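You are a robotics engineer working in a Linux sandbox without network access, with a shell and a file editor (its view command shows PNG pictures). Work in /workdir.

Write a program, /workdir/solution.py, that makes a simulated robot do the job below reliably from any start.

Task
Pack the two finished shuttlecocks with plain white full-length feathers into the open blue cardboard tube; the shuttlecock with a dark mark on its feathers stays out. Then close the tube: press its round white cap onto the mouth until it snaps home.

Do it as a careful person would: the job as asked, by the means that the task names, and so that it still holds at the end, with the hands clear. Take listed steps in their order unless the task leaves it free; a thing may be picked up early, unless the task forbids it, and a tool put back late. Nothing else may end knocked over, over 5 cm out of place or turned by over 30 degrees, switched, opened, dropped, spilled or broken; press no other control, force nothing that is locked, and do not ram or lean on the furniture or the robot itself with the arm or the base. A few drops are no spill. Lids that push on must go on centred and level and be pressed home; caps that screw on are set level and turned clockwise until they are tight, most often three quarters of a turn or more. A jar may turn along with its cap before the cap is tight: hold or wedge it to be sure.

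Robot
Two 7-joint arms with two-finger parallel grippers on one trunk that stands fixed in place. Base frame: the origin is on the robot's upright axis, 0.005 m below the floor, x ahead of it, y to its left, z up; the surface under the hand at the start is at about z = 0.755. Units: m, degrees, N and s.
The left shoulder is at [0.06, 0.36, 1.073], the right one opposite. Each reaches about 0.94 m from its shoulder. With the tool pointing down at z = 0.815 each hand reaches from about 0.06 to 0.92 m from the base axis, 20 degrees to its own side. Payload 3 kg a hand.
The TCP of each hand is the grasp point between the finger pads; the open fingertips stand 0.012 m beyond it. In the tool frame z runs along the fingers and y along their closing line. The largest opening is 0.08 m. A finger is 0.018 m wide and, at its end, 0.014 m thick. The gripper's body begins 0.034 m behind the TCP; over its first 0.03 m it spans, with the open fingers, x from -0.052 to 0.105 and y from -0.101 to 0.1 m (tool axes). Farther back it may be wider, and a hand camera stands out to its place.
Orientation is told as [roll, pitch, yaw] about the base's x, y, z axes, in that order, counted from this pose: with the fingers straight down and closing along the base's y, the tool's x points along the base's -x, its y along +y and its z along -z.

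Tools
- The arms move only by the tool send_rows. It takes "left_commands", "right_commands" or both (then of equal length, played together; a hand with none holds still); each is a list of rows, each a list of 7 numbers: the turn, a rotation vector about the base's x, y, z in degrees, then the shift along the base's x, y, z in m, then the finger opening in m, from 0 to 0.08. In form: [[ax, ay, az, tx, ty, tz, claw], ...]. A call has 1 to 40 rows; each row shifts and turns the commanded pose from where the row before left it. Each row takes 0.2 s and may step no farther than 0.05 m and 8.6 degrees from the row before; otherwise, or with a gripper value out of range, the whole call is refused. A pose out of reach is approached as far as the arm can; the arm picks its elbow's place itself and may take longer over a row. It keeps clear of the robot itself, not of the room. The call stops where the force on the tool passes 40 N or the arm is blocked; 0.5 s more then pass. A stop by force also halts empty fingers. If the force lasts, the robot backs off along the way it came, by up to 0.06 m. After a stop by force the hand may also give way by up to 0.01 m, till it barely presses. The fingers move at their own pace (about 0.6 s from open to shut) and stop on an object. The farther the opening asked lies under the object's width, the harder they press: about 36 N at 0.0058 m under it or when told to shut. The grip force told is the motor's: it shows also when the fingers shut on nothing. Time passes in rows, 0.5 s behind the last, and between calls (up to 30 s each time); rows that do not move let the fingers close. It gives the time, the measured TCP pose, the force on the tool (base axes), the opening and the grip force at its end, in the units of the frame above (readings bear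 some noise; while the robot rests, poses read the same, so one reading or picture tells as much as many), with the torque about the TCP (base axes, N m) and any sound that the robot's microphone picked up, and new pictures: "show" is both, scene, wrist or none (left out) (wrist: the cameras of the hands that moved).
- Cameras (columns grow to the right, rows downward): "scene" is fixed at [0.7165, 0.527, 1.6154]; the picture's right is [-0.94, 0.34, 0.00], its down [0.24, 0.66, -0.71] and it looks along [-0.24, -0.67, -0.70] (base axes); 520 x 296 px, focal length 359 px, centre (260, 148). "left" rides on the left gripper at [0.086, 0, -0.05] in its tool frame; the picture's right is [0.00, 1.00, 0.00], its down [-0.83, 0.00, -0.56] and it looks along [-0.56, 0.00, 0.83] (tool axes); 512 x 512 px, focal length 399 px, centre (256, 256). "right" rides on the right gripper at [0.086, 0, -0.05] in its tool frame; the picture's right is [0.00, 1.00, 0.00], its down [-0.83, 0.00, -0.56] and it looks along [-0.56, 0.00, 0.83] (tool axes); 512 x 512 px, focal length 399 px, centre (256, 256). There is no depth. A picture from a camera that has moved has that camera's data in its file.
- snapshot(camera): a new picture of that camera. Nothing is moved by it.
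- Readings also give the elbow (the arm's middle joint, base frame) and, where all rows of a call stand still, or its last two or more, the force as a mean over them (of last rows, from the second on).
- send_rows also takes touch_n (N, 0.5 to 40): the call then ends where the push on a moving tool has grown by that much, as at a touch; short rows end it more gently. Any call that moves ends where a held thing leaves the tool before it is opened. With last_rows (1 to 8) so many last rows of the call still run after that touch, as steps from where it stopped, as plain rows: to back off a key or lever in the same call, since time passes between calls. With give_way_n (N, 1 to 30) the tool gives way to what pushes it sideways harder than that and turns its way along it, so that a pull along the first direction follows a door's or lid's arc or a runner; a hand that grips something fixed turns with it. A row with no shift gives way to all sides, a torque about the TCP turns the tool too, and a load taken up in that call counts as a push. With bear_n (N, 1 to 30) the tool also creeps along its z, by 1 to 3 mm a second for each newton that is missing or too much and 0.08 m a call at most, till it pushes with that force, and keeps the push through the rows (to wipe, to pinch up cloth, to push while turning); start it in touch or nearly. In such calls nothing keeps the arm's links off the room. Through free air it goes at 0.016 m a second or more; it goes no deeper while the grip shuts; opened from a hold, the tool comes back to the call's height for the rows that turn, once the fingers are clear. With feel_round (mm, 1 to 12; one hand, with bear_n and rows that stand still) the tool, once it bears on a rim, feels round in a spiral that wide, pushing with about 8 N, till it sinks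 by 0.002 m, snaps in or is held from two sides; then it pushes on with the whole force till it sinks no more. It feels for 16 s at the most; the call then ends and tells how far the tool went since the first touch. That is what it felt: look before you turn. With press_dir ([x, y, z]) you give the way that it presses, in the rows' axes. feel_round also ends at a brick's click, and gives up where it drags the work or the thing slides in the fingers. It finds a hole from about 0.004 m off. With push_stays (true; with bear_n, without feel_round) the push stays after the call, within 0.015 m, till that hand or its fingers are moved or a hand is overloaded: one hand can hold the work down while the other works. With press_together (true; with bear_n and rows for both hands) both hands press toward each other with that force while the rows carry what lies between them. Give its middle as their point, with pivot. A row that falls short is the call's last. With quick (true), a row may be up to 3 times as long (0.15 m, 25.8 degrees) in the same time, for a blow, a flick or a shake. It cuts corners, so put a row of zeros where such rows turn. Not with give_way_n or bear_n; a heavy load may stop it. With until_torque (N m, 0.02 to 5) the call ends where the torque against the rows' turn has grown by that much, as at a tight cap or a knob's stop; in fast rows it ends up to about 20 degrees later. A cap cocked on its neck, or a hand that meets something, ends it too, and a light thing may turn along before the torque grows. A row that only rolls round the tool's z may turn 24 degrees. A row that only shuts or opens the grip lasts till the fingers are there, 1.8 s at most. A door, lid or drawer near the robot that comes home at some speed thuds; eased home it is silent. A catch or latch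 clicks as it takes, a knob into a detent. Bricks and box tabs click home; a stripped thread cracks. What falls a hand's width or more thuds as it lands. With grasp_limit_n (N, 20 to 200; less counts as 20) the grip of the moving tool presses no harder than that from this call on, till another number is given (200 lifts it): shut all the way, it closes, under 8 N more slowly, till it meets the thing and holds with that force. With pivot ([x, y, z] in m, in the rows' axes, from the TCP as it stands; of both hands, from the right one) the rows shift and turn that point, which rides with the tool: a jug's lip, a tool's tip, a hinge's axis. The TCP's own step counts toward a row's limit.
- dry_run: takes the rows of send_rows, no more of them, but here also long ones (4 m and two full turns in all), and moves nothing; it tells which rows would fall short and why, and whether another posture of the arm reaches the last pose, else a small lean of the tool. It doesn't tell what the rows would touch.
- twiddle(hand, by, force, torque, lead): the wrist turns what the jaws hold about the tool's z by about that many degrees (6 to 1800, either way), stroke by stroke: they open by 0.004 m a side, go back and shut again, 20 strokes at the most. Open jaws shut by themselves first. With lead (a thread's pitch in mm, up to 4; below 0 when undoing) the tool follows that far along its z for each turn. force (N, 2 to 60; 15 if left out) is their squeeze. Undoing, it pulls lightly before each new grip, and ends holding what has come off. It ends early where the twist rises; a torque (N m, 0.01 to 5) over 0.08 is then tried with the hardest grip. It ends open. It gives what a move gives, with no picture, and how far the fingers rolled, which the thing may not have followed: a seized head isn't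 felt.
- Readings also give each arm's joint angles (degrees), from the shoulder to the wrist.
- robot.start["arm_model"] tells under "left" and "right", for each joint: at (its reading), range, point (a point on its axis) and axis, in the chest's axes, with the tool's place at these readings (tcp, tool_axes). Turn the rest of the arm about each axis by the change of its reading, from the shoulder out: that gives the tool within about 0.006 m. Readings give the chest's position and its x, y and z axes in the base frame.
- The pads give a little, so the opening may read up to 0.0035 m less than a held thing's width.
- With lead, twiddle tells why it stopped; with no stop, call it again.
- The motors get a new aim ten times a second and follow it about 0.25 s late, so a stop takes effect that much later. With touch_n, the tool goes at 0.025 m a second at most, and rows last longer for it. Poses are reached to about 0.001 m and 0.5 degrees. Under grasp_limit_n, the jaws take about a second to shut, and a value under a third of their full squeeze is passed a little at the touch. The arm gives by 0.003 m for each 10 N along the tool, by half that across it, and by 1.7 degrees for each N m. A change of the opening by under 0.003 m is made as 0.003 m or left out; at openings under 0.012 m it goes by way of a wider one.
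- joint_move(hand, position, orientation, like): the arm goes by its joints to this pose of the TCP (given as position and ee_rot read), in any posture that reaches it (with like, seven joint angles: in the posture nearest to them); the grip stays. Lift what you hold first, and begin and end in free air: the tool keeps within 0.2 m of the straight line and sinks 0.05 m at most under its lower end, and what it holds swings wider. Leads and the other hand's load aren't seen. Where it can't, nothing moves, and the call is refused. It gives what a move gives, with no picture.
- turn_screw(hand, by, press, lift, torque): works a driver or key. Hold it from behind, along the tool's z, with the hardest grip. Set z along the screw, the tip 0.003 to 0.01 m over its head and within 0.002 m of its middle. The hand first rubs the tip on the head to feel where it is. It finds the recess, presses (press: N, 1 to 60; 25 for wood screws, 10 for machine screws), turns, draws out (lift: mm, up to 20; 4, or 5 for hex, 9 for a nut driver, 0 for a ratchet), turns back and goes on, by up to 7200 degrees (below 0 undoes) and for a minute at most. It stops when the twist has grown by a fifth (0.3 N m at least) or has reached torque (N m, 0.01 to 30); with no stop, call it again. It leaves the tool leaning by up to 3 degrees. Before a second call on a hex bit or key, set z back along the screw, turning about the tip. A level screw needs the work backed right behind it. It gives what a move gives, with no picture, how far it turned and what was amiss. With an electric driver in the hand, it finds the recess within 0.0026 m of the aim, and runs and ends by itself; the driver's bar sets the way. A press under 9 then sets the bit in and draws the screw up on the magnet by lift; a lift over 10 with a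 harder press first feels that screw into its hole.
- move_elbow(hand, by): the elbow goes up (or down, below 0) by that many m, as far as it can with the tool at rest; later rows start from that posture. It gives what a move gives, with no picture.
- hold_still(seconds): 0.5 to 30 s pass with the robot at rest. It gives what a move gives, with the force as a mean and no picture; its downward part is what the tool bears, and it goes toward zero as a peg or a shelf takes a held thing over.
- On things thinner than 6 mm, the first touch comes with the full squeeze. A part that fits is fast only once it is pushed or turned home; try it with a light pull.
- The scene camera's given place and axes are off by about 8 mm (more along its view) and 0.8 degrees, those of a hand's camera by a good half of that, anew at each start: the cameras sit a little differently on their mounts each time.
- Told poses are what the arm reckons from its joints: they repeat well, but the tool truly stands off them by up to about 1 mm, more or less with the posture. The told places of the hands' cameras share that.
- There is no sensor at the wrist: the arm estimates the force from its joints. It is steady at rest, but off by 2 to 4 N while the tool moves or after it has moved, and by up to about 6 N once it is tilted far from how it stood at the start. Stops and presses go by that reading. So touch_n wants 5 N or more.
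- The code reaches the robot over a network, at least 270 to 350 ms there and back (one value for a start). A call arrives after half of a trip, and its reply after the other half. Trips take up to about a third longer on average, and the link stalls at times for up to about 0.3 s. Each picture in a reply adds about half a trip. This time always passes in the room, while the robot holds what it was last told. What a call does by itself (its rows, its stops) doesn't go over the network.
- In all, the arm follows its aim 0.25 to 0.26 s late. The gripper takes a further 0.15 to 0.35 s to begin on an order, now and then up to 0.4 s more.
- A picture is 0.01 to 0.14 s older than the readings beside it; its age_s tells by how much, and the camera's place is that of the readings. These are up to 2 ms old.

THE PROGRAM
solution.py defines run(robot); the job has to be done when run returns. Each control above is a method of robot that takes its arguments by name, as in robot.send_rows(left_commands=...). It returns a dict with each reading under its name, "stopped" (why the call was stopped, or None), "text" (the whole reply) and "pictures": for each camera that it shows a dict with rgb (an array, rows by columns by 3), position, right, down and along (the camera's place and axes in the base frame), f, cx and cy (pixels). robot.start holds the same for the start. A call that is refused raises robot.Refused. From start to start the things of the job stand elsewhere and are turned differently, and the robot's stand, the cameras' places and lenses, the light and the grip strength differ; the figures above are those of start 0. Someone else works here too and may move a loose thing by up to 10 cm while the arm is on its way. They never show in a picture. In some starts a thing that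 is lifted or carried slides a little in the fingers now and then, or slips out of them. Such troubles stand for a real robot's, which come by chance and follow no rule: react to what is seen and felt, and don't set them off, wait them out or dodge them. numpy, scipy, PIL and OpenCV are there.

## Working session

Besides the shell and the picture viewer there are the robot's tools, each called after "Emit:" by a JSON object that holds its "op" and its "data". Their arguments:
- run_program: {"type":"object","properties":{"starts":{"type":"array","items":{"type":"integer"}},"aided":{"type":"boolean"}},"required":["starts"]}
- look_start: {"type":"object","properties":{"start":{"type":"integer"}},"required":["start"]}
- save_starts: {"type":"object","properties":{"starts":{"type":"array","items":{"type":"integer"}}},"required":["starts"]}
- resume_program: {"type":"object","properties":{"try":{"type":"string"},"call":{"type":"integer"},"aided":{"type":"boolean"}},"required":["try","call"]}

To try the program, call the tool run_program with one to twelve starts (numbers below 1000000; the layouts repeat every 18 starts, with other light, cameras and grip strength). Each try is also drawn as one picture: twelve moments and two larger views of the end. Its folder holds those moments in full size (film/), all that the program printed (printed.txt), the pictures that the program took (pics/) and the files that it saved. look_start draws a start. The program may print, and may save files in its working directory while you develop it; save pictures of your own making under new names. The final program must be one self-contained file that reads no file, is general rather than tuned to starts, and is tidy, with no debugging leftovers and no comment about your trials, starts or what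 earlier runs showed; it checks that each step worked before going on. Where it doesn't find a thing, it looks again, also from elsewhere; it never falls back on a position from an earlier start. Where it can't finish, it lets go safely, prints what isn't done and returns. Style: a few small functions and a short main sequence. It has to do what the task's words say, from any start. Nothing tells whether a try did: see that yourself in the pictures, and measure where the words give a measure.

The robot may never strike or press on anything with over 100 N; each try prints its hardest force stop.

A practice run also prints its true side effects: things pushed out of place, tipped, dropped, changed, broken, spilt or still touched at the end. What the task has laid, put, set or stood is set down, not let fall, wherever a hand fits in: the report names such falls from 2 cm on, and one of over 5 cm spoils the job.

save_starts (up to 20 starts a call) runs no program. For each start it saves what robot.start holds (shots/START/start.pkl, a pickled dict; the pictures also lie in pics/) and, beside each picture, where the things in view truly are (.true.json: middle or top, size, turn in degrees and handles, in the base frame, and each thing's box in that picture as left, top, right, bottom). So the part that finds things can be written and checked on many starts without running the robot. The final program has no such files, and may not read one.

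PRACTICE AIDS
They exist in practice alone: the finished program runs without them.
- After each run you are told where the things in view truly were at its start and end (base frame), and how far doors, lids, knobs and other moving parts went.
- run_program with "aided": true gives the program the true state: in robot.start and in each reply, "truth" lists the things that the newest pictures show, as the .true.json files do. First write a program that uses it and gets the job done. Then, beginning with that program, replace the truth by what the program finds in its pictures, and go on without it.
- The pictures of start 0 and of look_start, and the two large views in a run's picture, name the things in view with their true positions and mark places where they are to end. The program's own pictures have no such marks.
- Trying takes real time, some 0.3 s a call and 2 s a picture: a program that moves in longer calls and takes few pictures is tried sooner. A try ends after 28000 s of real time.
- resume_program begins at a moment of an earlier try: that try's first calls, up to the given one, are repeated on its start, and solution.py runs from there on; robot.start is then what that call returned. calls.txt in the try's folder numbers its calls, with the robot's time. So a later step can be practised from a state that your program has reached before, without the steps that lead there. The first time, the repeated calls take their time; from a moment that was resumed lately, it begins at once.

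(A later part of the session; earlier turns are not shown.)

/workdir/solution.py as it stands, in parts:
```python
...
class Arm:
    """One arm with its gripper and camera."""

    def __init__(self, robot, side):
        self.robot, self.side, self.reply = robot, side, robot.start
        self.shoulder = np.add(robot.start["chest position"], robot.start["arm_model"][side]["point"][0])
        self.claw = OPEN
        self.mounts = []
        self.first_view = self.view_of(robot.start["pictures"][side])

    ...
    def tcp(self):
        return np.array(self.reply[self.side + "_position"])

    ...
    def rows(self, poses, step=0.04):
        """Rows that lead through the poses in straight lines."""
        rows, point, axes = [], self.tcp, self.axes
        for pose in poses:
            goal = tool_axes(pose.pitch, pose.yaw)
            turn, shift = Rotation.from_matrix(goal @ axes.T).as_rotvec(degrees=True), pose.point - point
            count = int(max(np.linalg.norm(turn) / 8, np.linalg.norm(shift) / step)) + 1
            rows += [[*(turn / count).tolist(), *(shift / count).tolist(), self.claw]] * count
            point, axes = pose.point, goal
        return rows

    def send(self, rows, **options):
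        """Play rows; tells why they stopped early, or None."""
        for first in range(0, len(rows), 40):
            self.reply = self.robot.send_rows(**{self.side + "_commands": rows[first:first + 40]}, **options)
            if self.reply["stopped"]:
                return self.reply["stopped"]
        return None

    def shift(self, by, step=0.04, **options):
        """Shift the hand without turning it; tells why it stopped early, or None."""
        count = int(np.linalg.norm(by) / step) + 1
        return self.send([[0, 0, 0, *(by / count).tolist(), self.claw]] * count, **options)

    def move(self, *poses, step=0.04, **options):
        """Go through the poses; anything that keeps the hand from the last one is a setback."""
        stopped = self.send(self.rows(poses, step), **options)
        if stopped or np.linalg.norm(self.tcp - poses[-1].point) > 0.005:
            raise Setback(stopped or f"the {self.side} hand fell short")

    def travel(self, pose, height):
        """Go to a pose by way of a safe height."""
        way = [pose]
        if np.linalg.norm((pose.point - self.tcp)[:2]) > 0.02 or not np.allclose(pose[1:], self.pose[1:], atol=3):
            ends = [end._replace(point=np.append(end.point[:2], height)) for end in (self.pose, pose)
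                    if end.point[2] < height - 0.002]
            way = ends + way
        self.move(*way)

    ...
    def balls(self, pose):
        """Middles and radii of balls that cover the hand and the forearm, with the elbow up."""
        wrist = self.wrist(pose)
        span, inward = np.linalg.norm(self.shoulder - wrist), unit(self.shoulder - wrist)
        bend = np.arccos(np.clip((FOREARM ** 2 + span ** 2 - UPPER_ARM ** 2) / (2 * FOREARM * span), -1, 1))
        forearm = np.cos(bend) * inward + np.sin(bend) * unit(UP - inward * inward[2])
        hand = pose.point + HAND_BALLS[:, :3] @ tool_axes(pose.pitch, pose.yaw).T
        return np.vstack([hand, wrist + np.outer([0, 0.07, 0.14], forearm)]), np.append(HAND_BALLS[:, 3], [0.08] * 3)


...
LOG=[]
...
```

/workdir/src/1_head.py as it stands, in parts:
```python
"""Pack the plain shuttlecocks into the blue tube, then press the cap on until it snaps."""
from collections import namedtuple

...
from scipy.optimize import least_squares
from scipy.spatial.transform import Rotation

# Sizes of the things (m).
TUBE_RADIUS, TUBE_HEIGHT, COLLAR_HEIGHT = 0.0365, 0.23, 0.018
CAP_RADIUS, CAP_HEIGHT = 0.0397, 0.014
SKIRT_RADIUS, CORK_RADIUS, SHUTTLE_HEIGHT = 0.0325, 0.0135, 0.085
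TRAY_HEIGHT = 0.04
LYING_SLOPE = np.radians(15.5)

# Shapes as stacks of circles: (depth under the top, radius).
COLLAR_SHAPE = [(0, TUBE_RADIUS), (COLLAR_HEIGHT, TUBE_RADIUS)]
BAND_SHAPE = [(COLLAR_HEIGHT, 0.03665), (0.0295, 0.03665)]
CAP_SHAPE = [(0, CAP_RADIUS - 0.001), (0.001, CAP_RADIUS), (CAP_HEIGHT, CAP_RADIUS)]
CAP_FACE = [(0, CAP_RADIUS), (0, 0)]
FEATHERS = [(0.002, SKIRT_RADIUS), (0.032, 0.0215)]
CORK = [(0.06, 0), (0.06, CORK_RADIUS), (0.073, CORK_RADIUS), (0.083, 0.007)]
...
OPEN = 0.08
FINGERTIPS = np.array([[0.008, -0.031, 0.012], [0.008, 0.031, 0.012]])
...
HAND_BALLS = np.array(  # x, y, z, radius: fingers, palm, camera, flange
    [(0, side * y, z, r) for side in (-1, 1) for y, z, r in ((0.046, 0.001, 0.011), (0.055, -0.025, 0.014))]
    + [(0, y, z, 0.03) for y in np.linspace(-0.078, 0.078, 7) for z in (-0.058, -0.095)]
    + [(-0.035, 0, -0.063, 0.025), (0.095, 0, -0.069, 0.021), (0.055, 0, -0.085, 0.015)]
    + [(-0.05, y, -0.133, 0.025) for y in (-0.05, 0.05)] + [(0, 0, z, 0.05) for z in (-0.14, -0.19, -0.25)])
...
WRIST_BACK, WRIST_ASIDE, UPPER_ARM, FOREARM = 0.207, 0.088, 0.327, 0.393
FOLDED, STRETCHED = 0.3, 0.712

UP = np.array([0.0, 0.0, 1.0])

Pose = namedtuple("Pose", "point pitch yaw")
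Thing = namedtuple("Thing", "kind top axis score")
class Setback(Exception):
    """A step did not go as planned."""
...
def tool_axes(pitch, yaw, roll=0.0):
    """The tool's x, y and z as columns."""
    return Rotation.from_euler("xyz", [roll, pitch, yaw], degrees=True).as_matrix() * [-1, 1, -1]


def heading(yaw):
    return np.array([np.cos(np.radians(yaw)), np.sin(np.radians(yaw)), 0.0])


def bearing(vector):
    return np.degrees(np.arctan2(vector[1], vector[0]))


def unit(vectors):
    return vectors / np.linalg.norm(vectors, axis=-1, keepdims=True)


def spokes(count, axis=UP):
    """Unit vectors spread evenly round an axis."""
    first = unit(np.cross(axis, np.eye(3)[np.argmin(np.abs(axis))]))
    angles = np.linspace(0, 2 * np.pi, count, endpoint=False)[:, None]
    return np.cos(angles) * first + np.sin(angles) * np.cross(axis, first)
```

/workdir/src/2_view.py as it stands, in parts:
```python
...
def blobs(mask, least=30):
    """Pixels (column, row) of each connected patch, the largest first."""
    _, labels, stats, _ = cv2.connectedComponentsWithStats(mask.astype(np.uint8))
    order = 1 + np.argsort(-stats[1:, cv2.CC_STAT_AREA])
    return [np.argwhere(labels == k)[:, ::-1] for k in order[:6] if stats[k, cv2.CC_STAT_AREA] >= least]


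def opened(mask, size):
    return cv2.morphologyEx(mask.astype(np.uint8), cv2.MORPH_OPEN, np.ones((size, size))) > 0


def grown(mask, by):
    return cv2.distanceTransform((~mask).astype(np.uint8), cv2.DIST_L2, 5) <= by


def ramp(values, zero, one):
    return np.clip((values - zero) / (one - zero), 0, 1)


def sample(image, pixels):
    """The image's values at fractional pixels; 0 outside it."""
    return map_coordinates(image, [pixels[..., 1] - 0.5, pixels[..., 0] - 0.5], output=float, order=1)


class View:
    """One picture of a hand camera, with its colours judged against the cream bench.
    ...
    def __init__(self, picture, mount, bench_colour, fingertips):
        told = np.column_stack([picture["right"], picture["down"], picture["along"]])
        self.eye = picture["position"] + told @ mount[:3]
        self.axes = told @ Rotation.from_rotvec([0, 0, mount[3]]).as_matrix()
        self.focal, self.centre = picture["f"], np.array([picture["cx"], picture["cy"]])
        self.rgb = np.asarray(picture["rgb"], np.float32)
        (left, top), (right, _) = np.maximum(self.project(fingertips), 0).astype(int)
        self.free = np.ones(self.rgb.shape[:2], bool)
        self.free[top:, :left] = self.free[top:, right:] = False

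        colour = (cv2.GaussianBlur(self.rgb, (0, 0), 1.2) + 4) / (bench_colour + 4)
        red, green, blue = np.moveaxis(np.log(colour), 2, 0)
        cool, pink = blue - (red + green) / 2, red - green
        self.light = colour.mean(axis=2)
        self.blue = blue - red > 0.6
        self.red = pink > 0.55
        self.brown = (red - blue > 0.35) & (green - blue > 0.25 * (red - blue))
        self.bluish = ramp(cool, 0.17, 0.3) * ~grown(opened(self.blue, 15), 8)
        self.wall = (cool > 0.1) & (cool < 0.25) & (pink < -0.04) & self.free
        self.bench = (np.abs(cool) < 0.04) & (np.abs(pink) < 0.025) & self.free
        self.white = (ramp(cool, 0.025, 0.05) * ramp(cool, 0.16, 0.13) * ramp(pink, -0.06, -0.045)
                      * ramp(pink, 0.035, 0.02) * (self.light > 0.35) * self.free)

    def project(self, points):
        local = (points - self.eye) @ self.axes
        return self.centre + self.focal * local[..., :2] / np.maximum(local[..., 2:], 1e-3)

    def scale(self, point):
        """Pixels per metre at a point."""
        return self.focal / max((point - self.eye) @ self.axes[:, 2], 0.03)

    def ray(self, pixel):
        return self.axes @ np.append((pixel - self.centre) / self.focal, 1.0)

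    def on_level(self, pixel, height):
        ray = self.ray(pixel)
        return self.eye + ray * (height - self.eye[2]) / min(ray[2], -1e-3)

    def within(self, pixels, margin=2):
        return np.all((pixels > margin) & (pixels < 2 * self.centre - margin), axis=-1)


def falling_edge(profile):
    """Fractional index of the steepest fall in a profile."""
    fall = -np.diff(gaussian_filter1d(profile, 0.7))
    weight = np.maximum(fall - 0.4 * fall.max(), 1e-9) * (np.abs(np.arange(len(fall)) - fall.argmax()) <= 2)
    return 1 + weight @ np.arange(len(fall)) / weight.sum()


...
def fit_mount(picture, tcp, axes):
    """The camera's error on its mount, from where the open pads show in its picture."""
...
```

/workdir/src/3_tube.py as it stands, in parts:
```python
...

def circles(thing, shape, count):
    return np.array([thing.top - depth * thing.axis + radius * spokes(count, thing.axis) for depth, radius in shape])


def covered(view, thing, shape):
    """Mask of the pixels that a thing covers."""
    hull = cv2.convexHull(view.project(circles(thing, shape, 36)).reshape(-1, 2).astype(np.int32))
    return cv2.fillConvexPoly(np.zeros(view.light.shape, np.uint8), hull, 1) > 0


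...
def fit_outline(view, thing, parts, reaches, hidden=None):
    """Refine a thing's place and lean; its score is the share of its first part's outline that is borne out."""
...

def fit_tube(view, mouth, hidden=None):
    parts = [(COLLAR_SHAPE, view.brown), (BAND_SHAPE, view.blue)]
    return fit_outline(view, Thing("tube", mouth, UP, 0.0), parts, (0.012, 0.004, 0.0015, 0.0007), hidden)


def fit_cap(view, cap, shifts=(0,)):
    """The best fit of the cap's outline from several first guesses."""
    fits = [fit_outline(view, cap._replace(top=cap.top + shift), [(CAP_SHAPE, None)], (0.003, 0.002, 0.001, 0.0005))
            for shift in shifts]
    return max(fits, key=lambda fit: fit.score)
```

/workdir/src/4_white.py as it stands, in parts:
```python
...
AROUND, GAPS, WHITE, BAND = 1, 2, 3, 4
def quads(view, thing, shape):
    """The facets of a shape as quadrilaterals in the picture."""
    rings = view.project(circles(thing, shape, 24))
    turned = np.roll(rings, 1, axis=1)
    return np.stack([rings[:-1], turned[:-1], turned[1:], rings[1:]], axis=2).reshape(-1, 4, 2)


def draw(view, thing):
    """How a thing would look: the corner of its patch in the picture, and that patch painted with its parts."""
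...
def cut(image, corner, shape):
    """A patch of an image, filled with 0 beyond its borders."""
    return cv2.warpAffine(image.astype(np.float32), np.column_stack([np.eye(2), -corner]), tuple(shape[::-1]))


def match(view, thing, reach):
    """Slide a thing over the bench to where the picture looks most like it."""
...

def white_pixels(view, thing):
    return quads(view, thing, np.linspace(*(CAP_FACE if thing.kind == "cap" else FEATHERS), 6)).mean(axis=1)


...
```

```bash
cd /workdir && python3 - <<'EOF'
h=open('src/1_head.py').read()
h=h.replace("COLLAR_SHAPE =","TUBE_SHAPE = [(0, TUBE_RADIUS), (TUBE_HEIGHT, TUBE_RADIUS)]\nCOLLAR_SHAPE =",1)
h=h.replace("LYING_SLOPE = np.radians(15.5)","LYING_TILT = 74.5  # degrees between a fallen shuttlecock's axis and the vertical")
h=h.replace("from scipy.spatial.transform import Rotation\n","from scipy.spatial.transform import Rotation\nfrom scipy.stats import siegelslopes\n")
h=h.replace('''UP = np.array''','''# Where the left hand looks over the bench from, and where it waits: x, y, z, pitch, yaw. The right one mirrors them.
VANTAGES = [(0.5, 0.13, 1.22, 12, 0), (0.6, 0.33, 1.16, 5, -25), (0.47, 0.03, 1.13, 25, 0), (0.74, 0.3, 1.12, 0, -80),
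            (0.68, 0.05, 1.12, 0, -20)]
WAITING = (0.42, 0.49, 1.2, -10, -50)

UP = np.array''').replace("# Sizes of the things (m).","SHUTTLECOCKS = 2\n\n# Sizes of the things (m).")
h=h.replace('''def spokes(''','''def apart(first, second):
    """Distance between two points as seen from above."""
    return np.linalg.norm((first - second)[..., :2], axis=-1)


def at_height(pose, height):
    return pose._replace(point=np.append(pose.point[:2], height))


def backed(pose, by):
    """A pose drawn back along the fingers."""
    return pose._replace(point=pose.point - by * tool_axes(pose.pitch, pose.yaw)[:, 2])


def spokes(''')
open('src/1_head.py','w').write(h)

v=open('src/2_view.py').read()
v=v.replace('''def falling_edge(''','''def main_colour(picture):
    """The colour that fills most of the middle of a picture."""
    logs = np.log(cv2.blur(np.asarray(picture["rgb"], np.float32), (5, 5))[150:330, 130:380].reshape(-1, 3) + 4)
    light = logs.mean(axis=1, keepdims=True)
    return np.exp(np.median(logs - light, axis=0) + np.median(light)) - 4


def falling_edge(''')
open('src/2_view.py','w').write(v)

t=open('src/3_tube.py').read()
t=t[:t.index('def fit_tube')]+'''def fit_cap(view, top, reach=0.0):
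    """The best fit of the cap's outline, tried from several places along the line of sight over the ground."""
    ahead = heading(bearing(top - view.eye))
    guesses = [Thing("cap", top + shift * ahead, UP, 0.0) for shift in np.arange(-reach, reach + 0.001, 0.004)]
    return best(fit_outline(view, guess, [(CAP_SHAPE, None)], (0.003, 0.002, 0.001, 0.0005)) for guess in guesses)


def fit_tube(view, mouth, hidden=None):
    """The best fit of the tube's collar and the blue band under it, tried at `mouth` and at every brown patch."""
    parts = [(COLLAR_SHAPE, view.brown), (BAND_SHAPE, view.blue)]
    middles = [np.array(cv2.minEnclosingCircle(patch.astype(np.float32))[0]) for patch in blobs(view.brown, 1500)]
    guesses = [mouth] + [view.on_level(middle, mouth[2] - 0.009) + 0.009 * UP for middle in middles]
    fits = [fit_outline(view, Thing("tube", guess, UP, 0.0), parts, (0.012, 0.004, 0.0015, 0.0007), hidden)
            for guess in guesses]
    return best(fit._replace(score=fit.score * (abs(fit.top[2] - mouth[2]) < 0.05)) for fit in fits)


def tube_foot(view, bench):
    """Roughly where the tube stands, from the lowest of its blue; None if it does not show."""
    patches = blobs(opened(view.blue, 7), 500)
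    if not patches:
        return None
    spots = view.on_level(patches[0], bench + 0.025)
    nearest = spots[apart(spots, view.eye).argmin()]
    return nearest + TUBE_RADIUS * heading(bearing(nearest - view.eye)) - 0.025 * UP


def tube_has_moved(view, tube):
    blue = opened(view.blue, 15)
    stray = blue & ~grown(covered(view, tube, TUBE_SHAPE), 0.012 * view.scale(tube.top))
    return stray.sum() > max(300, 0.1 * blue.sum())


'''
t=t.replace("def circles(",'''def best(things):
    return max(things, key=lambda thing: thing.score)


def circles(''')
open('src/3_tube.py','w').write(t)

v=open('src/2_view.py').read()
a=v.index('    def ray('); b=v.index('    def within')
v=v[:a]+'''    def on_level(self, pixels, height):
        """Where the rays through pixels come down to a height."""
        rays = np.insert(pixels - self.centre, 2, self.focal, axis=-1) @ self.axes.T
        return self.eye + rays * (height - self.eye[2]) / np.minimum(rays[..., 2:], -1)

'''+v[b:]
v=v.replace('np.array([picture["cx"], picture["cy"]])','np.array([picture["cx"], picture["cy"]], float)')
open('src/2_view.py','w').write(v)

w=open('src/4_white.py').read()
w=w[:w.index('def white_pixels')]+'''def is_wanted(view, thing):
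    """Is a match the smooth round cap, or a finished shuttlecock with no dark mark on its feathers?"""
    pixels = quads(view, thing, np.linspace(*(CAP_FACE if thing.kind == "cap" else FEATHERS), 6)).mean(axis=1)
    if thing.score < 0.5 or sample(view.free, pixels).mean() < 0.85:
        return False
    blurred = cv2.GaussianBlur(view.light, (0, 0), 0.0015 * view.scale(thing.top) + 1)
    smooth = np.median(sample(np.abs(view.light / blurred - 1), pixels)) < 0.005 + 2e-6 * view.scale(thing.top)
    if thing.kind == "cap":
        return smooth and fit_cap(view, thing.top).score > 0.6
    light = sample(view.light, pixels)
    marked = np.mean((light < 0.5 * np.median(light)) & (sample(view.free & ~view.blue, pixels) == 1)) > 0.035
    corner, paint = draw(view, thing)
    banded = cut(view.bluish, corner, paint.shape)[paint == BAND].sum() > 0.2 * np.sum(paint == BAND)
    band_hidden = thing.kind == "standing" and np.mean(paint == BAND) < 0.008 and thing.score > 0.55
    return not smooth and not marked and (banded or band_hidden)


def lying(middle, yaw):
    """A shuttlecock on its side, given by the middle of its feathers and the way they point."""
    axis = -tool_axes(LYING_TILT, yaw)[:, 2]
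    return Thing("lying", middle + 0.018 * axis, axis, 0.0)


def matches_at(view, pixel, bench):
    """The cap, a standing and a lying shuttlecock, each matched to the picture round a pixel."""
    cap = Thing("cap", view.on_level(pixel, bench + CAP_HEIGHT), UP, 0.0)
    standing = Thing("standing", view.on_level(pixel, bench + SHUTTLE_HEIGHT - 0.018) + 0.018 * UP, UP, 0.0)
    fallen = lying(view.on_level(pixel, bench + 0.0265), 0)
    for reach, turns in ((0.035, range(0, 360, 20)), (0.012, range(-15, 16, 5)), (0.004, (-2, 0, 2))):
        cap, standing = match(view, cap, reach), match(view, standing, reach)
        middle = fallen.top - 0.018 * fallen.axis
        fallen = best(match(view, lying(middle, bearing(fallen.axis) + turn), reach) for turn in turns)
    return [cap, standing, fallen]


def bench_grid(height, step):
    return np.stack(np.meshgrid(np.arange(0.25, 1.0, step), np.arange(-0.7, 0.7, step), [height]), axis=-1)[:, :, 0]


def find_things(view, bench):
    """The cap and the plain shuttlecocks in a view, sought at each white patch of about their size."""
    pixels = view.project(bench_grid(bench + 0.04, 0.004))
    white = sample(view.white, pixels)
    spots = gaussian_filter(white, 4) - gaussian_filter(white, 14)
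    return [thing for pixel in pixels[(spots == maximum_filter(spots, 17)) & (spots > 0.2)]
            for thing in matches_at(view, pixel, bench) if is_wanted(view, thing)]


def distinct(things):
    """One of each group of findings that show the same thing, the best first."""
    kept = []
    for thing in sorted(things, key=lambda thing: -thing.score):
        if all(apart(thing.top, other.top) > 0.05 for other in kept):
            kept.append(thing)
    return kept


def find_fixtures(views, bench):
    """The red tray and the wall behind the bench as upright columns: x, y, top, radius."""
    grid = bench_grid(bench, 0.01).reshape(-1, 3)
    tray = edge = np.zeros(len(grid), bool)
    for view in views:
        tray = tray | (sample(opened(view.red, 3), view.project(grid + TRAY_HEIGHT / 2 * UP)) > 0.9)
        edge = edge | (sample(view.bench, view.project(grid)) * sample(view.wall, view.project(grid + [0.02, 0, 0])) > 0.9)
    columns = [(x, y, bench + TRAY_HEIGHT, 0.005) for x, y, _ in grid[tray]]
    if edge.sum() > 20:
        slope, offset = siegelslopes(grid[edge, 0], grid[edge, 1])
        columns.append((*([offset + 0.03, 0] + 50 * unit(np.array([1, -slope]))), 3.0, 50.0))
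    return columns


'''
open('src/4_white.py','w').write(w)
EOF
cat > src/6_arm.py <<'EOF'
# ---------------------------------------------------------------- the arms

class Arm:
    """One arm with its gripper and camera."""

    def __init__(self, robot, side):
        self.robot, self.side, self.reply = robot, side, robot.start
        self.shoulder = np.add(robot.start["chest position"], robot.start["arm_model"][side]["point"][0])
        self.claw = OPEN
        self.gripped_at = None
        self.heard_snap = False
        self.bench_colour = None
        self.mounts = []
        self.calibrate(robot.start["pictures"][side])

    @property
    def tcp(self):
        return np.array(self.reply[self.side + "_position"])

    @property
    def pose(self):
        return Pose(self.tcp, *self.reply[self.side + "_ee_rot"][1:])

    @property
    def axes(self):
        roll, pitch, yaw = self.reply[self.side + "_ee_rot"]
        return tool_axes(pitch, yaw, roll)

    @property
    def width(self):
        return self.reply[self.side + "_width"]

    @property
    def holding(self):
        return self.width > self.claw + 0.005

    def on_own_side(self, x, y, z, pitch, yaw):
        side = np.sign(self.shoulder[1])
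        return Pose(np.array([x, side * y, z]), pitch, side * yaw)

    def calibrate(self, picture):
        """Every picture that shows the open pads well adds to the camera's calibration."""
        mount = fit_mount(picture, self.tcp, self.axes) if self.claw == OPEN and self.width > OPEN - 0.0003 else None
        if mount is not None:
            self.mounts.append(mount)

    def look(self):
        """A new view. The first one has to be aimed at the bench, which gives the camera's colour cast."""
        picture = self.robot.snapshot(camera=self.side)["pictures"][self.side]
        self.calibrate(picture)
        if self.bench_colour is None:
            self.bench_colour = main_colour(picture)
        mount = np.median(self.mounts or [np.zeros(4)], axis=0)
        return View(picture, mount, self.bench_colour, self.tcp + FINGERTIPS @ self.axes.T)

    def rows(self, poses, step, swing=7.5):
        """Rows that lead through the poses in straight lines."""
        rows, last, axes = [], self.pose, self.axes
        for pose in poses:
            angles, shift = np.subtract(pose[1:], last[1:]), pose.point - last.point
            count = int(max(np.linalg.norm(angles) / swing, np.linalg.norm(shift) / step)) + 1
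            for part in np.arange(1, count + 1) / count:
                goal = tool_axes(*(last[1:] + part * angles))
                turn, axes = Rotation.from_matrix(goal @ axes.T).as_rotvec(degrees=True), goal
                rows.append([*turn.tolist(), *(shift / count).tolist(), self.claw])
            last = pose
        return rows

    def send(self, rows, **options):
        """Play rows; tells why they stopped early, or None."""
        for first in range(0, len(rows), 40):
            self.reply = self.robot.send_rows(**{self.side + "_commands": rows[first:first + 40]}, **options)
            self.heard_snap |= any("snap" in line for line in self.reply["text"].splitlines() if "heard" in line)
            if self.reply["stopped"]:
                return self.reply["stopped"]
        return None

    def stay(self, count, **options):
        return self.send([[0, 0, 0, 0, 0, 0, self.claw]] * count, **options)

    def shift(self, by, step=0.04, **options):
        """Shift the hand without turning it; tells why it stopped early, or None."""
        count = int(np.linalg.norm(by) / step) + 1
        return self.send([[0, 0, 0, *(by / count).tolist(), self.claw]] * count, **options)

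    def move(self, *poses, step=0.04):
        """Go through the poses; anything that keeps the hand from the last one is a setback."""
        stopped = self.send(self.rows(poses, step))
        if stopped or np.linalg.norm(self.tcp - poses[-1].point) > 0.005:
            raise Setback(stopped or f"the {self.side} hand fell short")

    def travel(self, pose, height):
        """Go to a pose by way of a safe height."""
        self.move(*[at_height(end, height) for end in (self.pose, pose) if end.point[2] < height - 0.002], pose)

    def can_follow(self, *poses):
        report = self.robot.dry_run(**{self.side + "_commands": self.rows(poses, 0.3, 30)})
        return f"{self.side} hand would fall short" not in report

    def set_claw(self, opening):
        self.claw = opening
        self.stay(5, grasp_limit_n=20)

    def grip(self, width):
        """Close gently on a thing of about this width."""
        self.set_claw(width - 0.02)
        self.gripped_at = self.pose
        if abs(self.width - width) > 0.005:
            self.set_claw(OPEN)
            raise Setback("the fingers did not close on the middle of the thing")

    def wrist(self, pose):
        along = tool_axes(pose.pitch, pose.yaw)[:, 2]
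        flange = pose.point - WRIST_BACK * along
        inward = self.shoulder - flange
        return flange + WRIST_ASIDE * unit(inward - along * (inward @ along))

    def stretch(self, pose):
        return np.linalg.norm(self.wrist(pose) - self.shoulder)

    def balls(self, pose):
        """Middles and radii of balls that cover the hand and the forearm, with the elbow up."""
        wrist = self.wrist(pose)
        span, inward = np.linalg.norm(self.shoulder - wrist), unit(self.shoulder - wrist)
        bend = np.arccos(np.clip((FOREARM ** 2 + span ** 2 - UPPER_ARM ** 2) / (2 * FOREARM * span), -1, 1))
        forearm = np.cos(bend) * inward + np.sin(bend) * unit(UP - inward * inward[2])
        hand = pose.point + HAND_BALLS[:, :3] @ tool_axes(pose.pitch, pose.yaw).T
        return np.vstack([hand, wrist + np.outer([0, 0.07, 0.14], forearm)]), np.append(HAND_BALLS[:, 3], [0.08] * 3)


EOF
cat > src/7_cell.py <<'EOF'
# ---------------------------------------------------------------- what is where

class Cell:
    """Both arms, what they have seen on the bench, and how far the job has come."""

    def __init__(self, robot):
        self.arms = [Arm(robot, "left"), Arm(robot, "right")]  # the one at work comes first
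        self.tube = None
        self.mouth_clear = False
        self.things, self.fixtures, self.doubted = [], [], []
        self.packed = self.slipped_at_mouth = 0

    @property
    def bench(self):
        return self.tube.top[2] - TUBE_HEIGHT if self.tube else ROUGH_BENCH_HEIGHT

    @property
    def safe_height(self):
        """Where a hand with a shuttlecock in it passes over the tube."""
        return self.bench + TUBE_HEIGHT + 0.1

    def seen(self, *kinds):
        """Things of these kinds; those that failed a closer look come last."""
        return sorted((thing for thing in self.things if thing.kind in kinds), key=self.doubts)

    def doubts(self, thing):
        return sum(apart(thing.top, place) < 0.02 for place in self.doubted)

    def withdraw(self, arm):
        pose = arm.on_own_side(*WAITING)
        if apart(arm.tcp, pose.point) > 0.01:
            arm.travel(pose, self.safe_height)

    def use(self, arm):
        """Clear the way for one arm."""
        self.arms.sort(key=lambda other: other is not arm)
        self.withdraw(self.arms[1])

    def strain(self, arm, pose, lift, target=None):
        """How awkward it is to take a pose and rise from it to a height; infinite if that cannot be done safely."""
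        stretches = [arm.stretch(pose), arm.stretch(at_height(pose, lift))]
        if max(stretches) > STRETCHED or min(stretches) < FOLDED:
            return np.inf
        others = [thing for thing in [self.tube] + self.things if thing and thing is not target]
        columns = np.array([(0, 0, self.bench, 10.0), *self.fixtures,
                            *((*thing.top[:2], max(thing.top[2], self.bench + 0.065 * (thing.kind == "lying")),
                               TUBE_RADIUS) for thing in others)])
        middles, radii = arm.balls(pose)
        beside = np.maximum(apart(middles[:, None], columns[:, :3]) - columns[:, 3], 0)
        gaps = np.hypot(beside, np.maximum(middles[:, 2:] - columns[:, 2], 0)) - radii[:, None]
        gaps[:4, apart(pose.point, columns[:, :3]) < columns[:, 3]] = 1  # the fingers may near what is under them
        if gaps.min() < 0.003:
            return np.inf
        twist = (pose.yaw - bearing(pose.point - arm.shoulder)) / 90
        return (abs(pose.pitch) / 40 + (pose.yaw / 90) ** 2 / 2 + twist ** 2 * (0.5 + abs(pose.pitch) / 10)
                + 2 * ramp(gaps.min(), 0.03, 0) ** 2 + ramp(max(stretches), 0.69, 0.72) + ramp(min(stretches), 0.38, 0.3))

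    def stance(self, arm, point, pitch, lift, target=None):
        """The strain and the pose of the best turn of the hand at a point."""
        poses = [Pose(point, pitch, bearing(point - arm.shoulder) + twist) for twist in range(-90, 91, 10)]
        return least((self.strain(arm, pose, lift, target), pose) for pose in poses)


def least(options):
    return min(options, key=lambda option: option[0])


def see_tube(view, mouth):
    """The tube near a place, the cap if it lies on it, and whether the mouth is clear."""
    cap = match(view, match(view, Thing("cap", mouth + 0.008 * UP, UP, 0.0), 0.04), 0.01)
    cap = fit_cap(view, cap.top, 0.004) if cap.score > 0.5 else None
    if cap and cap.score > 0.6:
        tube = fit_tube(view, np.append(cap.top[:2], mouth[2]), grown(covered(view, cap, CAP_SHAPE), 5))
        if tube.score > 0.12 and apart(cap.top, tube.top) < TUBE_RADIUS:
            return tube, cap, False
    tube = fit_tube(view, mouth)
    if tube.score < 0.4:
        return None, None, False
    return tube, None, view.white[covered(view, tube, COLLAR_SHAPE)].mean() < 0.15


def inspect_tube(cell, views):
    """Take a close look at the tube where the views show its blue; tells whether it was found."""
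    view = max(views, key=lambda view: view.blue.sum())
    for _ in range(3):
        foot = tube_foot(view, cell.bench)
        if foot is None:
            break
        mouth = foot + TUBE_HEIGHT * UP
        poses = [(arm, backed(Pose(mouth, pitch, bearing(mouth - arm.shoulder)), 0.11))
                 for arm in cell.arms for pitch in (-15, -30)]
        arm, pose = min(poses, key=lambda option: max(abs(option[0].stretch(option[1]) - 0.52), 0.17))
        cell.use(arm)
        arm.travel(pose, pose.point[2])
        view = arm.look()
        tube, cap, cell.mouth_clear = see_tube(view, mouth)
        if tube:
            cell.tube, cell.things = tube._replace(axis=UP), [cap._replace(score=2.0)] if cap else []
            return True
    return False


def survey(cell):
    """Look over the bench, from more places if need be, until all that the job still needs has been found."""
    views, searched, tube_found = [], 0, False
    for vantage in VANTAGES:
        for arm in list(cell.arms):
            pose = arm.on_own_side(*vantage)
            if cell.strain(arm, pose, pose.point[2]) < np.inf:
                cell.use(arm)
                arm.travel(pose, cell.safe_height)
                views.append(arm.look())
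        tube_found = tube_found or inspect_tube(cell, views[-2:])
        cell.fixtures = find_fixtures(views, cell.bench)
        if tube_found:
            found = [thing for view in views[searched:] for thing in find_things(view, cell.bench)]
            cell.things, searched = distinct(cell.things + found), len(views)
            sure = [thing.kind for thing in cell.things if not cell.doubts(thing)]
            if "cap" in sure and len(sure) - sure.count("cap") >= SHUTTLECOCKS - cell.packed:
                return
    if not tube_found:
        raise Setback("the tube is nowhere to be seen")


# ---------------------------------------------------------------- reaching for things

def carry_height(cell, thing):
    return cell.tube.top[2] + 0.05 if thing.kind == "cap" else cell.safe_height


def grasps(cell, arm, thing):
    """Ways to take a thing: the strain, the pose, and the hand's pitch at which the thing is upright."""
    point, lift = thing.top - 0.005 * thing.axis * (thing.kind != "cap"), carry_height(cell, thing)
    if thing.kind != "lying":
        for pitch in range(0, -46, -5):
            yield *cell.stance(arm, point, pitch, lift, thing), pitch
        return
    for upright in range(-65, 66, 5):
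        side = np.sign(upright + 0.1)
        pose = Pose(point, upright - side * LYING_TILT, bearing(-side * thing.axis))
        yield cell.strain(arm, pose, lift, thing), pose, upright


def plan(cell, thing):
    """The arm, the grasp and the upright pitch that best take a thing from where it is to the tube."""
    lift, options = carry_height(cell, thing), []
    for arm in cell.arms:
        for strain, grasp, upright in grasps(cell, arm, thing):
            strain_at_tube, release = cell.stance(arm, cell.tube.top + 0.015 * UP, upright, lift, thing)
            if strain + strain_at_tube < np.inf:
                options.append((strain + strain_at_tube, arm, grasp, release))
    for _, arm, grasp, release in sorted(options, key=lambda option: option[0]):
        cell.use(arm)
        if arm.can_follow(at_height(grasp, lift), grasp, at_height(grasp, lift), at_height(release, lift), release):
            return arm, grasp, release.pitch
    cell.doubted.append(thing.top)
    raise Setback("neither hand can take the next thing to the tube")


def approach(cell, thing):
    """Bring an open hand close over a thing and look again, following the thing if it has been moved."""
    for _ in range(4):
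        arm, grasp, upright = plan(cell, thing)
        near = backed(grasp, 0.06 if thing.kind == "standing" else 0.085)
        arm.travel(at_height(near, max(near.point[2], cell.tube.top[2] + 0.07)), cell.tube.top[2] + 0.07)
        if tube_has_moved(cell.arms[1].look(), cell.tube):
            raise Setback("the tube has been moved")
        arm.move(near)
        view = arm.look()
        if tube_has_moved(view, cell.tube):
            raise Setback("the tube has been moved")
        level = thing.top[2] - CAP_HEIGHT if thing.kind == "cap" else cell.bench
        fresh = distinct(find_things(view, level))
        cell.things = distinct(fresh + [old._replace(score=0.0) for old in cell.things if old is not thing])
        alike = [new for new in fresh if (new.kind == "cap") == (thing.kind == "cap")]
        if not alike:
            cell.doubted.append(thing.top)
            break
        old, thing = thing, min(alike, key=lambda new: apart(new.top, thing.top))
        if np.linalg.norm(thing.top - old.top) < 0.012 and np.linalg.norm(thing.axis - old.axis) < 0.08:
            return arm, thing, grasp._replace(point=grasp.point + thing.top - old.top), upright
    raise Setback("a thing is no longer where it was seen")


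def carry_to_tube(cell, arm, thing, upright):
    """Bring the held thing upright over the tube's mouth, following the tube if it has been moved."""
    height = carry_height(cell, thing)
    for _ in range(4):
        strain, pose = cell.stance(arm, cell.tube.top + 0.015 * UP, upright, height, thing)
        if strain == np.inf:
            break
        arm.travel(at_height(pose, height), height)
        view = arm.look()
        held = Thing(thing.kind, arm.tcp + 0.002 * UP, UP, 0.0)
        hidden = grown(covered(view, held, CAP_SHAPE if thing.kind == "cap" else FEATHERS + CORK), 15)
        tube = fit_tube(view, cell.tube.top, hidden)
        if tube.score < 0.25:
            tube = seek_tube(cell, arm, pose)
        cell.tube = tube._replace(axis=UP)
        if not arm.holding:
            raise Setback("the held thing has slipped out")
        if apart(arm.tcp, tube.top) < 0.008:
            return pose._replace(point=np.append(tube.top[:2], height))
    raise Setback("the tube cannot be reached with this grasp")


def seek_tube(cell, arm, pose):
    """Find the tube from farther back, looking past the held thing on either side."""
    for aside in (0.08, -0.08):
        spot = pose.point + aside * heading(pose.yaw + 90) + 0.03 * heading(pose.yaw)
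        arm.move(backed(Pose(spot, np.clip(pose.pitch, -40, -25), pose.yaw), 0.2))
        tube = fit_tube(arm.look(), cell.tube.top)
        if tube.score > 0.4:
            return tube
    raise Setback("the tube is no longer where it was seen")


# ---------------------------------------------------------------- the steps of the job

def pack_shuttlecock(cell):
    if not cell.mouth_clear:
        raise Setback("the mouth of the tube is not clear")
    arm, shuttlecock, grasp, upright = approach(cell, cell.seen("standing", "lying")[0])
    arm.move(grasp, step=0.015)
    arm.grip(2 * SKIRT_RADIUS)
    try:
        over = carry_to_tube(cell, arm, shuttlecock, upright)
        arm.move(over)
        arm.move(at_height(over, cell.tube.top[2] + 0.019), step=0.012)
    except Setback:
        arm.stay(3)
        cell.slipped_at_mouth += not arm.holding and apart(arm.tcp, cell.tube.top) < 0.08
        raise
    arm.set_claw(OPEN)
    arm.move(backed(arm.pose, 0.08))
    if not see_tube(arm.look(), cell.tube.top)[2]:
        cell.slipped_at_mouth += 1
        raise Setback("the shuttlecock was not seen to go down the tube")
    cell.packed += 1


def take_cap(arm, cap, grasp):
    """The cap barely fits between the open fingers, so they come down beside it and slide round it."""
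    tilt = np.radians(abs(grasp.pitch))
    over_top = (0.0122 * np.cos(tilt) + 0.009 * np.sin(tilt) + 0.0018 - CAP_HEIGHT) * UP
    ahead = heading(grasp.yaw)
    arm.move(grasp._replace(point=cap.top + over_top - 0.03 * ahead + 0.02 * UP))
    if arm.shift(-0.02 * UP, step=0.003, touch_n=6):
        arm.shift(0.002 * UP)
    for _ in range(5):
        cap = fit_cap(arm.look(), cap.top, 0.012)
        way = cap.top + over_top - arm.tcp
        if cap.score < 0.35 or abs(way[2]) > 0.006:
            break
        if np.linalg.norm(way) < 0.003:
            return arm.grip(2 * CAP_RADIUS)
        arm.shift(way - ahead * (way @ ahead))
        arm.shift(ahead * (way @ ahead), step=0.004)
    raise Setback("the cap did not come between the fingers")


def seating(cap, tube):
    """Where the cap's lower edge is from the tube's mouth: the offset across the tube, and the height."""
    offset = cap.top - CAP_HEIGHT * cap.axis - tube.top
    return offset - tube.axis * (offset @ tube.axis), offset @ tube.axis


def is_seated(cap, tube):
    across, height = seating(cap, tube)
    return np.linalg.norm(across) < 0.002 and -0.014 < height < -0.007 and np.linalg.norm(cap.axis - tube.axis) < 0.06


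def seat_cap(cell, arm):
    """Centre and level the held cap over the mouth by sight, and ease it down over the rim."""
    in_hand, misses = np.zeros(3), 0
    for _ in range(30):
        view = arm.look()
        cap = fit_cap(view, arm.tcp + in_hand, 0.008)
        tube = fit_tube(view, cell.tube.top, grown(covered(view, cap, CAP_SHAPE), 5))
        if not arm.holding or cap.score < 0.35 or tube.score < 0.08:
            break
        if is_seated(cap, tube):
            cell.tube = tube._replace(axis=UP)
            return
        in_hand, (across, height) = cap.top - arm.tcp, seating(cap, tube)
        lean = np.degrees((cap.axis - tube.axis) @ heading(arm.pose.yaw))
        levelled = arm.pose._replace(pitch=arm.pose.pitch - lean)
        if height < 0.001:
            arm.shift((0.006 - height) * UP, step=0.004)
        elif abs(lean) > 2.5 and arm.stretch(levelled) < STRETCHED:
            arm.move(levelled)
        elif height > 0.006 or np.linalg.norm(across) > 0.00025 + 0.00005 * misses:
            arm.shift((0.004 - height) * UP * (height > 0.006) - across, step=0.01)
            misses += 1
        else:
            arm.stay(10, bear_n=8, press_dir=[0, 0, -1])
            misses = 0
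    raise Setback("the cap did not go over the rim")


def press_cap(cell, arm):
    """Press on the middle of the seated cap until it snaps home, then see that it sits right."""
    arm.set_claw(OPEN)
    arm.shift((cell.tube.top[2] + 0.03 - arm.tcp[2]) * UP, step=0.01)
    above = arm.pose._replace(point=cell.tube.top + 0.03 * UP)
    arm.set_claw(0.03)
    for force in (30, 35):
        arm.move(above)
        arm.shift(-0.036 * UP, step=0.0015, touch_n=force)
        if arm.heard_snap:
            break
    arm.shift(0.03 * UP)
    arm.set_claw(OPEN)
    arm.move(backed(Pose(cell.tube.top, min(above.pitch, -25), above.yaw), 0.07))
    tube, cap, _ = see_tube(arm.look(), cell.tube.top)
    if not (cap and is_seated(cap, tube)):
        raise Setback("the cap does not sit on the tube")
    if not any(arm.heard_snap for arm in cell.arms):
        raise Setback("the cap has not snapped home")


def close_tube(cell):
    if not cell.seen("cap"):
        raise Setback("the cap is nowhere to be seen")
    cap = cell.seen("cap")[0]
    seated = is_seated(cap, cell.tube)
    arm, cap, grasp, upright = approach(cell, cap)
    if not seated:
        take_cap(arm, cap, grasp)
        carry_to_tube(cell, arm, cap, upright)
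        seat_cap(cell, arm)
    press_cap(cell, arm)


def let_go(cell):
    """Put whatever the working hand holds back where it was taken, and open the hand."""
    arm = cell.arms[0]
    arm.stay(3)
    if arm.holding:
        with suppress(Setback):
            arm.travel(at_height(arm.gripped_at, arm.gripped_at.point[2] + 0.015), cell.safe_height)
            arm.shift(-0.015 * UP, step=0.003, touch_n=6)
    arm.set_claw(OPEN)


def advance(cell):
    """Do the next step of the job; tells whether it was the last."""
    survey(cell)
    if cell.packed < SHUTTLECOCKS and cell.seen("standing", "lying"):
        pack_shuttlecock(cell)
        return False
    if cell.packed + cell.slipped_at_mouth < SHUTTLECOCKS:
        raise Setback("a plain shuttlecock is nowhere to be seen")
    close_tube(cell)
    return True


def run(robot):
    cell, closed, setbacks = Cell(robot), False, 0
    while not closed and setbacks < MOST_SETBACKS:
        try:
            closed = advance(cell)
        except (Setback, robot.Refused) as setback:
            print(f"Setback: {setback}")
            setbacks += 1
            let_go(cell)
    with suppress(Setback):
        cell.withdraw(cell.arms[0])
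    if closed:
        print("Done: the plain shuttlecocks are in the tube and the cap has snapped home.")
    else:
        print(f"Not done: {cell.packed} of {SHUTTLECOCKS} shuttlecocks are packed and the tube is not closed.")
EOF
sed -i 's/^SHUTTLECOCKS = 2$/SHUTTLECOCKS = 2\nMOST_SETBACKS = 10\nROUGH_BENCH_HEIGHT = 0.755/; s/^from collections import namedtuple$/from collections import namedtuple\nfrom contextlib import suppress/' src/1_head.py
cat > dev/trace.py <<'EOF'


# ---- development trace (not part of the program)
import pickle, sys, traceback, builtins
_f=open('log.txt','w'); LOG=[]
np.set_printoptions(precision=4,suppress=True,linewidth=200)
def log(*a): _f.write(' '.join(map(str,a))+'\n'); _f.flush()
def print(*a): builtins.print(*a); log('PRINT',*a)
def brief(x):
    if isinstance(x,Thing): return f"<{x.kind} {(x.top*1e3).round(1).tolist()} ax{x.axis[:2].round(2).tolist()} {x.score:.2f}>"
    if isinstance(x,Pose): return f"P({(x.point*1e3).round(1).tolist()},{x.pitch:.0f},{x.yaw:.0f})"
    if isinstance(x,Arm): return x.side
    if isinstance(x,(list,tuple)): return '['+', '.join(map(brief,x))+']'
    if isinstance(x,float): return f'{x:.4f}'
    return str(x)
def _wrap(n):
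    f=globals()[n]
    def g(*a,**k):
        r=f(*a,**k); log('  ',n,'->',brief(a[0].things if n=='survey' else r[-1:] if n=='find_fixtures' else r)); return r
    globals()[n]=g
for _n in ('survey','see_tube','plan','approach','carry_to_tube','seek_tube','seating','fit_tube','tube_has_moved','find_fixtures','find_things'): _wrap(_n)
_look=Arm.look
def look(s):
    v=_look(s); r=s.robot.last; tag=sys._getframe(1).f_code.co_name
    tr=[t for t in r.get('truth',[]) if t['name'] in('shuttlecock','shuttlecock tube','tube cap')]
    LOG.append(dict(tag=tag,side=s.side,pic=r['pictures'][s.side],tcp=s.tcp,axes=s.axes,claw=s.claw,width=s.width,truth=tr,mount=np.median(s.mounts or [np.zeros(4)],axis=0),cast=s.bench_colour))
    log('LOOK',len(LOG)-1,tag,s.side,brief(s.pose),s.width,[(t['name'][-4:],t['centre'],t['tilt']) for t in tr]); return v
Arm.look=look
_run=run
def hook(robot,n,k): return None
def run(robot):
    class R:
        start=robot.start; Refused=robot.Refused
        def __getattr__(s,n):
            def f(**k):
                r=R.last=hook(robot,n,k) or getattr(robot,n)(**k)
                ex=[x[:170] for x in r['text'].split('\n') if not x.startswith(('left_','right_','chest','t:','truth','left joints','right joints','taken'))]
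                if ex: log(r.get('t'),n,ex)
                return r
            return f
    try: _run(R())
    except Exception: log(traceback.format_exc()); raise
    finally: pickle.dump(LOG,open('views.pkl','wb'))
EOF
cat src/*.py dev/trace.py > solution.py; python3 -m pyflakes solution.py 2>&1 | head; wc -l src/*; df -h . | tail -1
```

```text
python3.13: No module named pyflakes
  102 src/1_head.py
  119 src/2_view.py
   99 src/3_tube.py
  123 src/4_white.py
  130 src/6_arm.py
  372 src/7_cell.py
  945 total
/dev/vda        252G  2.3G   79G   3% /
```

Emit:
{"op": "run_program", "data": {"starts": [3,1], "aided": true}}

```text
start 3: the program ran to its end; ended at 161 s after 89 calls; force stops 0; side effects: none; picture: runs/018_start3/film.png
truly, at the start (base frame, m): shuttlecock middle [0.483, 0.223, 0.79], turned -126.0 degrees; shuttlecock tube middle [0.656, -0.078, 0.862], turned -131.0 degrees; shuttlecock middle [0.496, 0.063, 0.79], turned -26.0 degrees
truly, at the end (base frame, m): shuttlecock tube middle [0.657, -0.078, 0.862], turned -131.0 degrees
Done: the plain shuttlecocks are in the tube and the cap has snapped home.

start 1: the program ran to its end; ended at 627 s after 268 calls; force stops 0; side effects: none; picture: runs/018_start1/film.png
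truly, at the start (base frame, m): shuttlecock middle [0.463, 0.105, 0.784], turned 24.0 degrees; shuttlecock tube middle [0.857, -0.013, 0.856], turned -84.0 degrees; shuttlecock middle [0.772, -0.146, 0.784], turned 131.0 degrees; feather middle [0.599, -0.289, 0.743], turned -53.0 degrees
truly, at the end (base frame, m): shuttlecock tube middle [0.857, -0.013, 0.856], turned -84.0 degrees; shuttlecock middle [0.772, -0.146, 0.784], turned 131.0 degrees
Setback: neither hand can take the next thing to the tube
Setback: a thing is no longer where it was seen
Setback: neither hand can take the next thing to the tube
Setback: a thing is no longer where it was seen
Setback: neither hand can take the next thing to the tube
Setback: neither hand can take the next thing to the tube
Setback: neither hand can take the next thing to the tube
Setback: neither hand can take the next thing to the tube
Setback: neither hand can take the next thing to the tube
Setback: a thing is no longer where it was seen
Not done: 1 of 2 shuttlecocks are packed and the tube is not closed.
```

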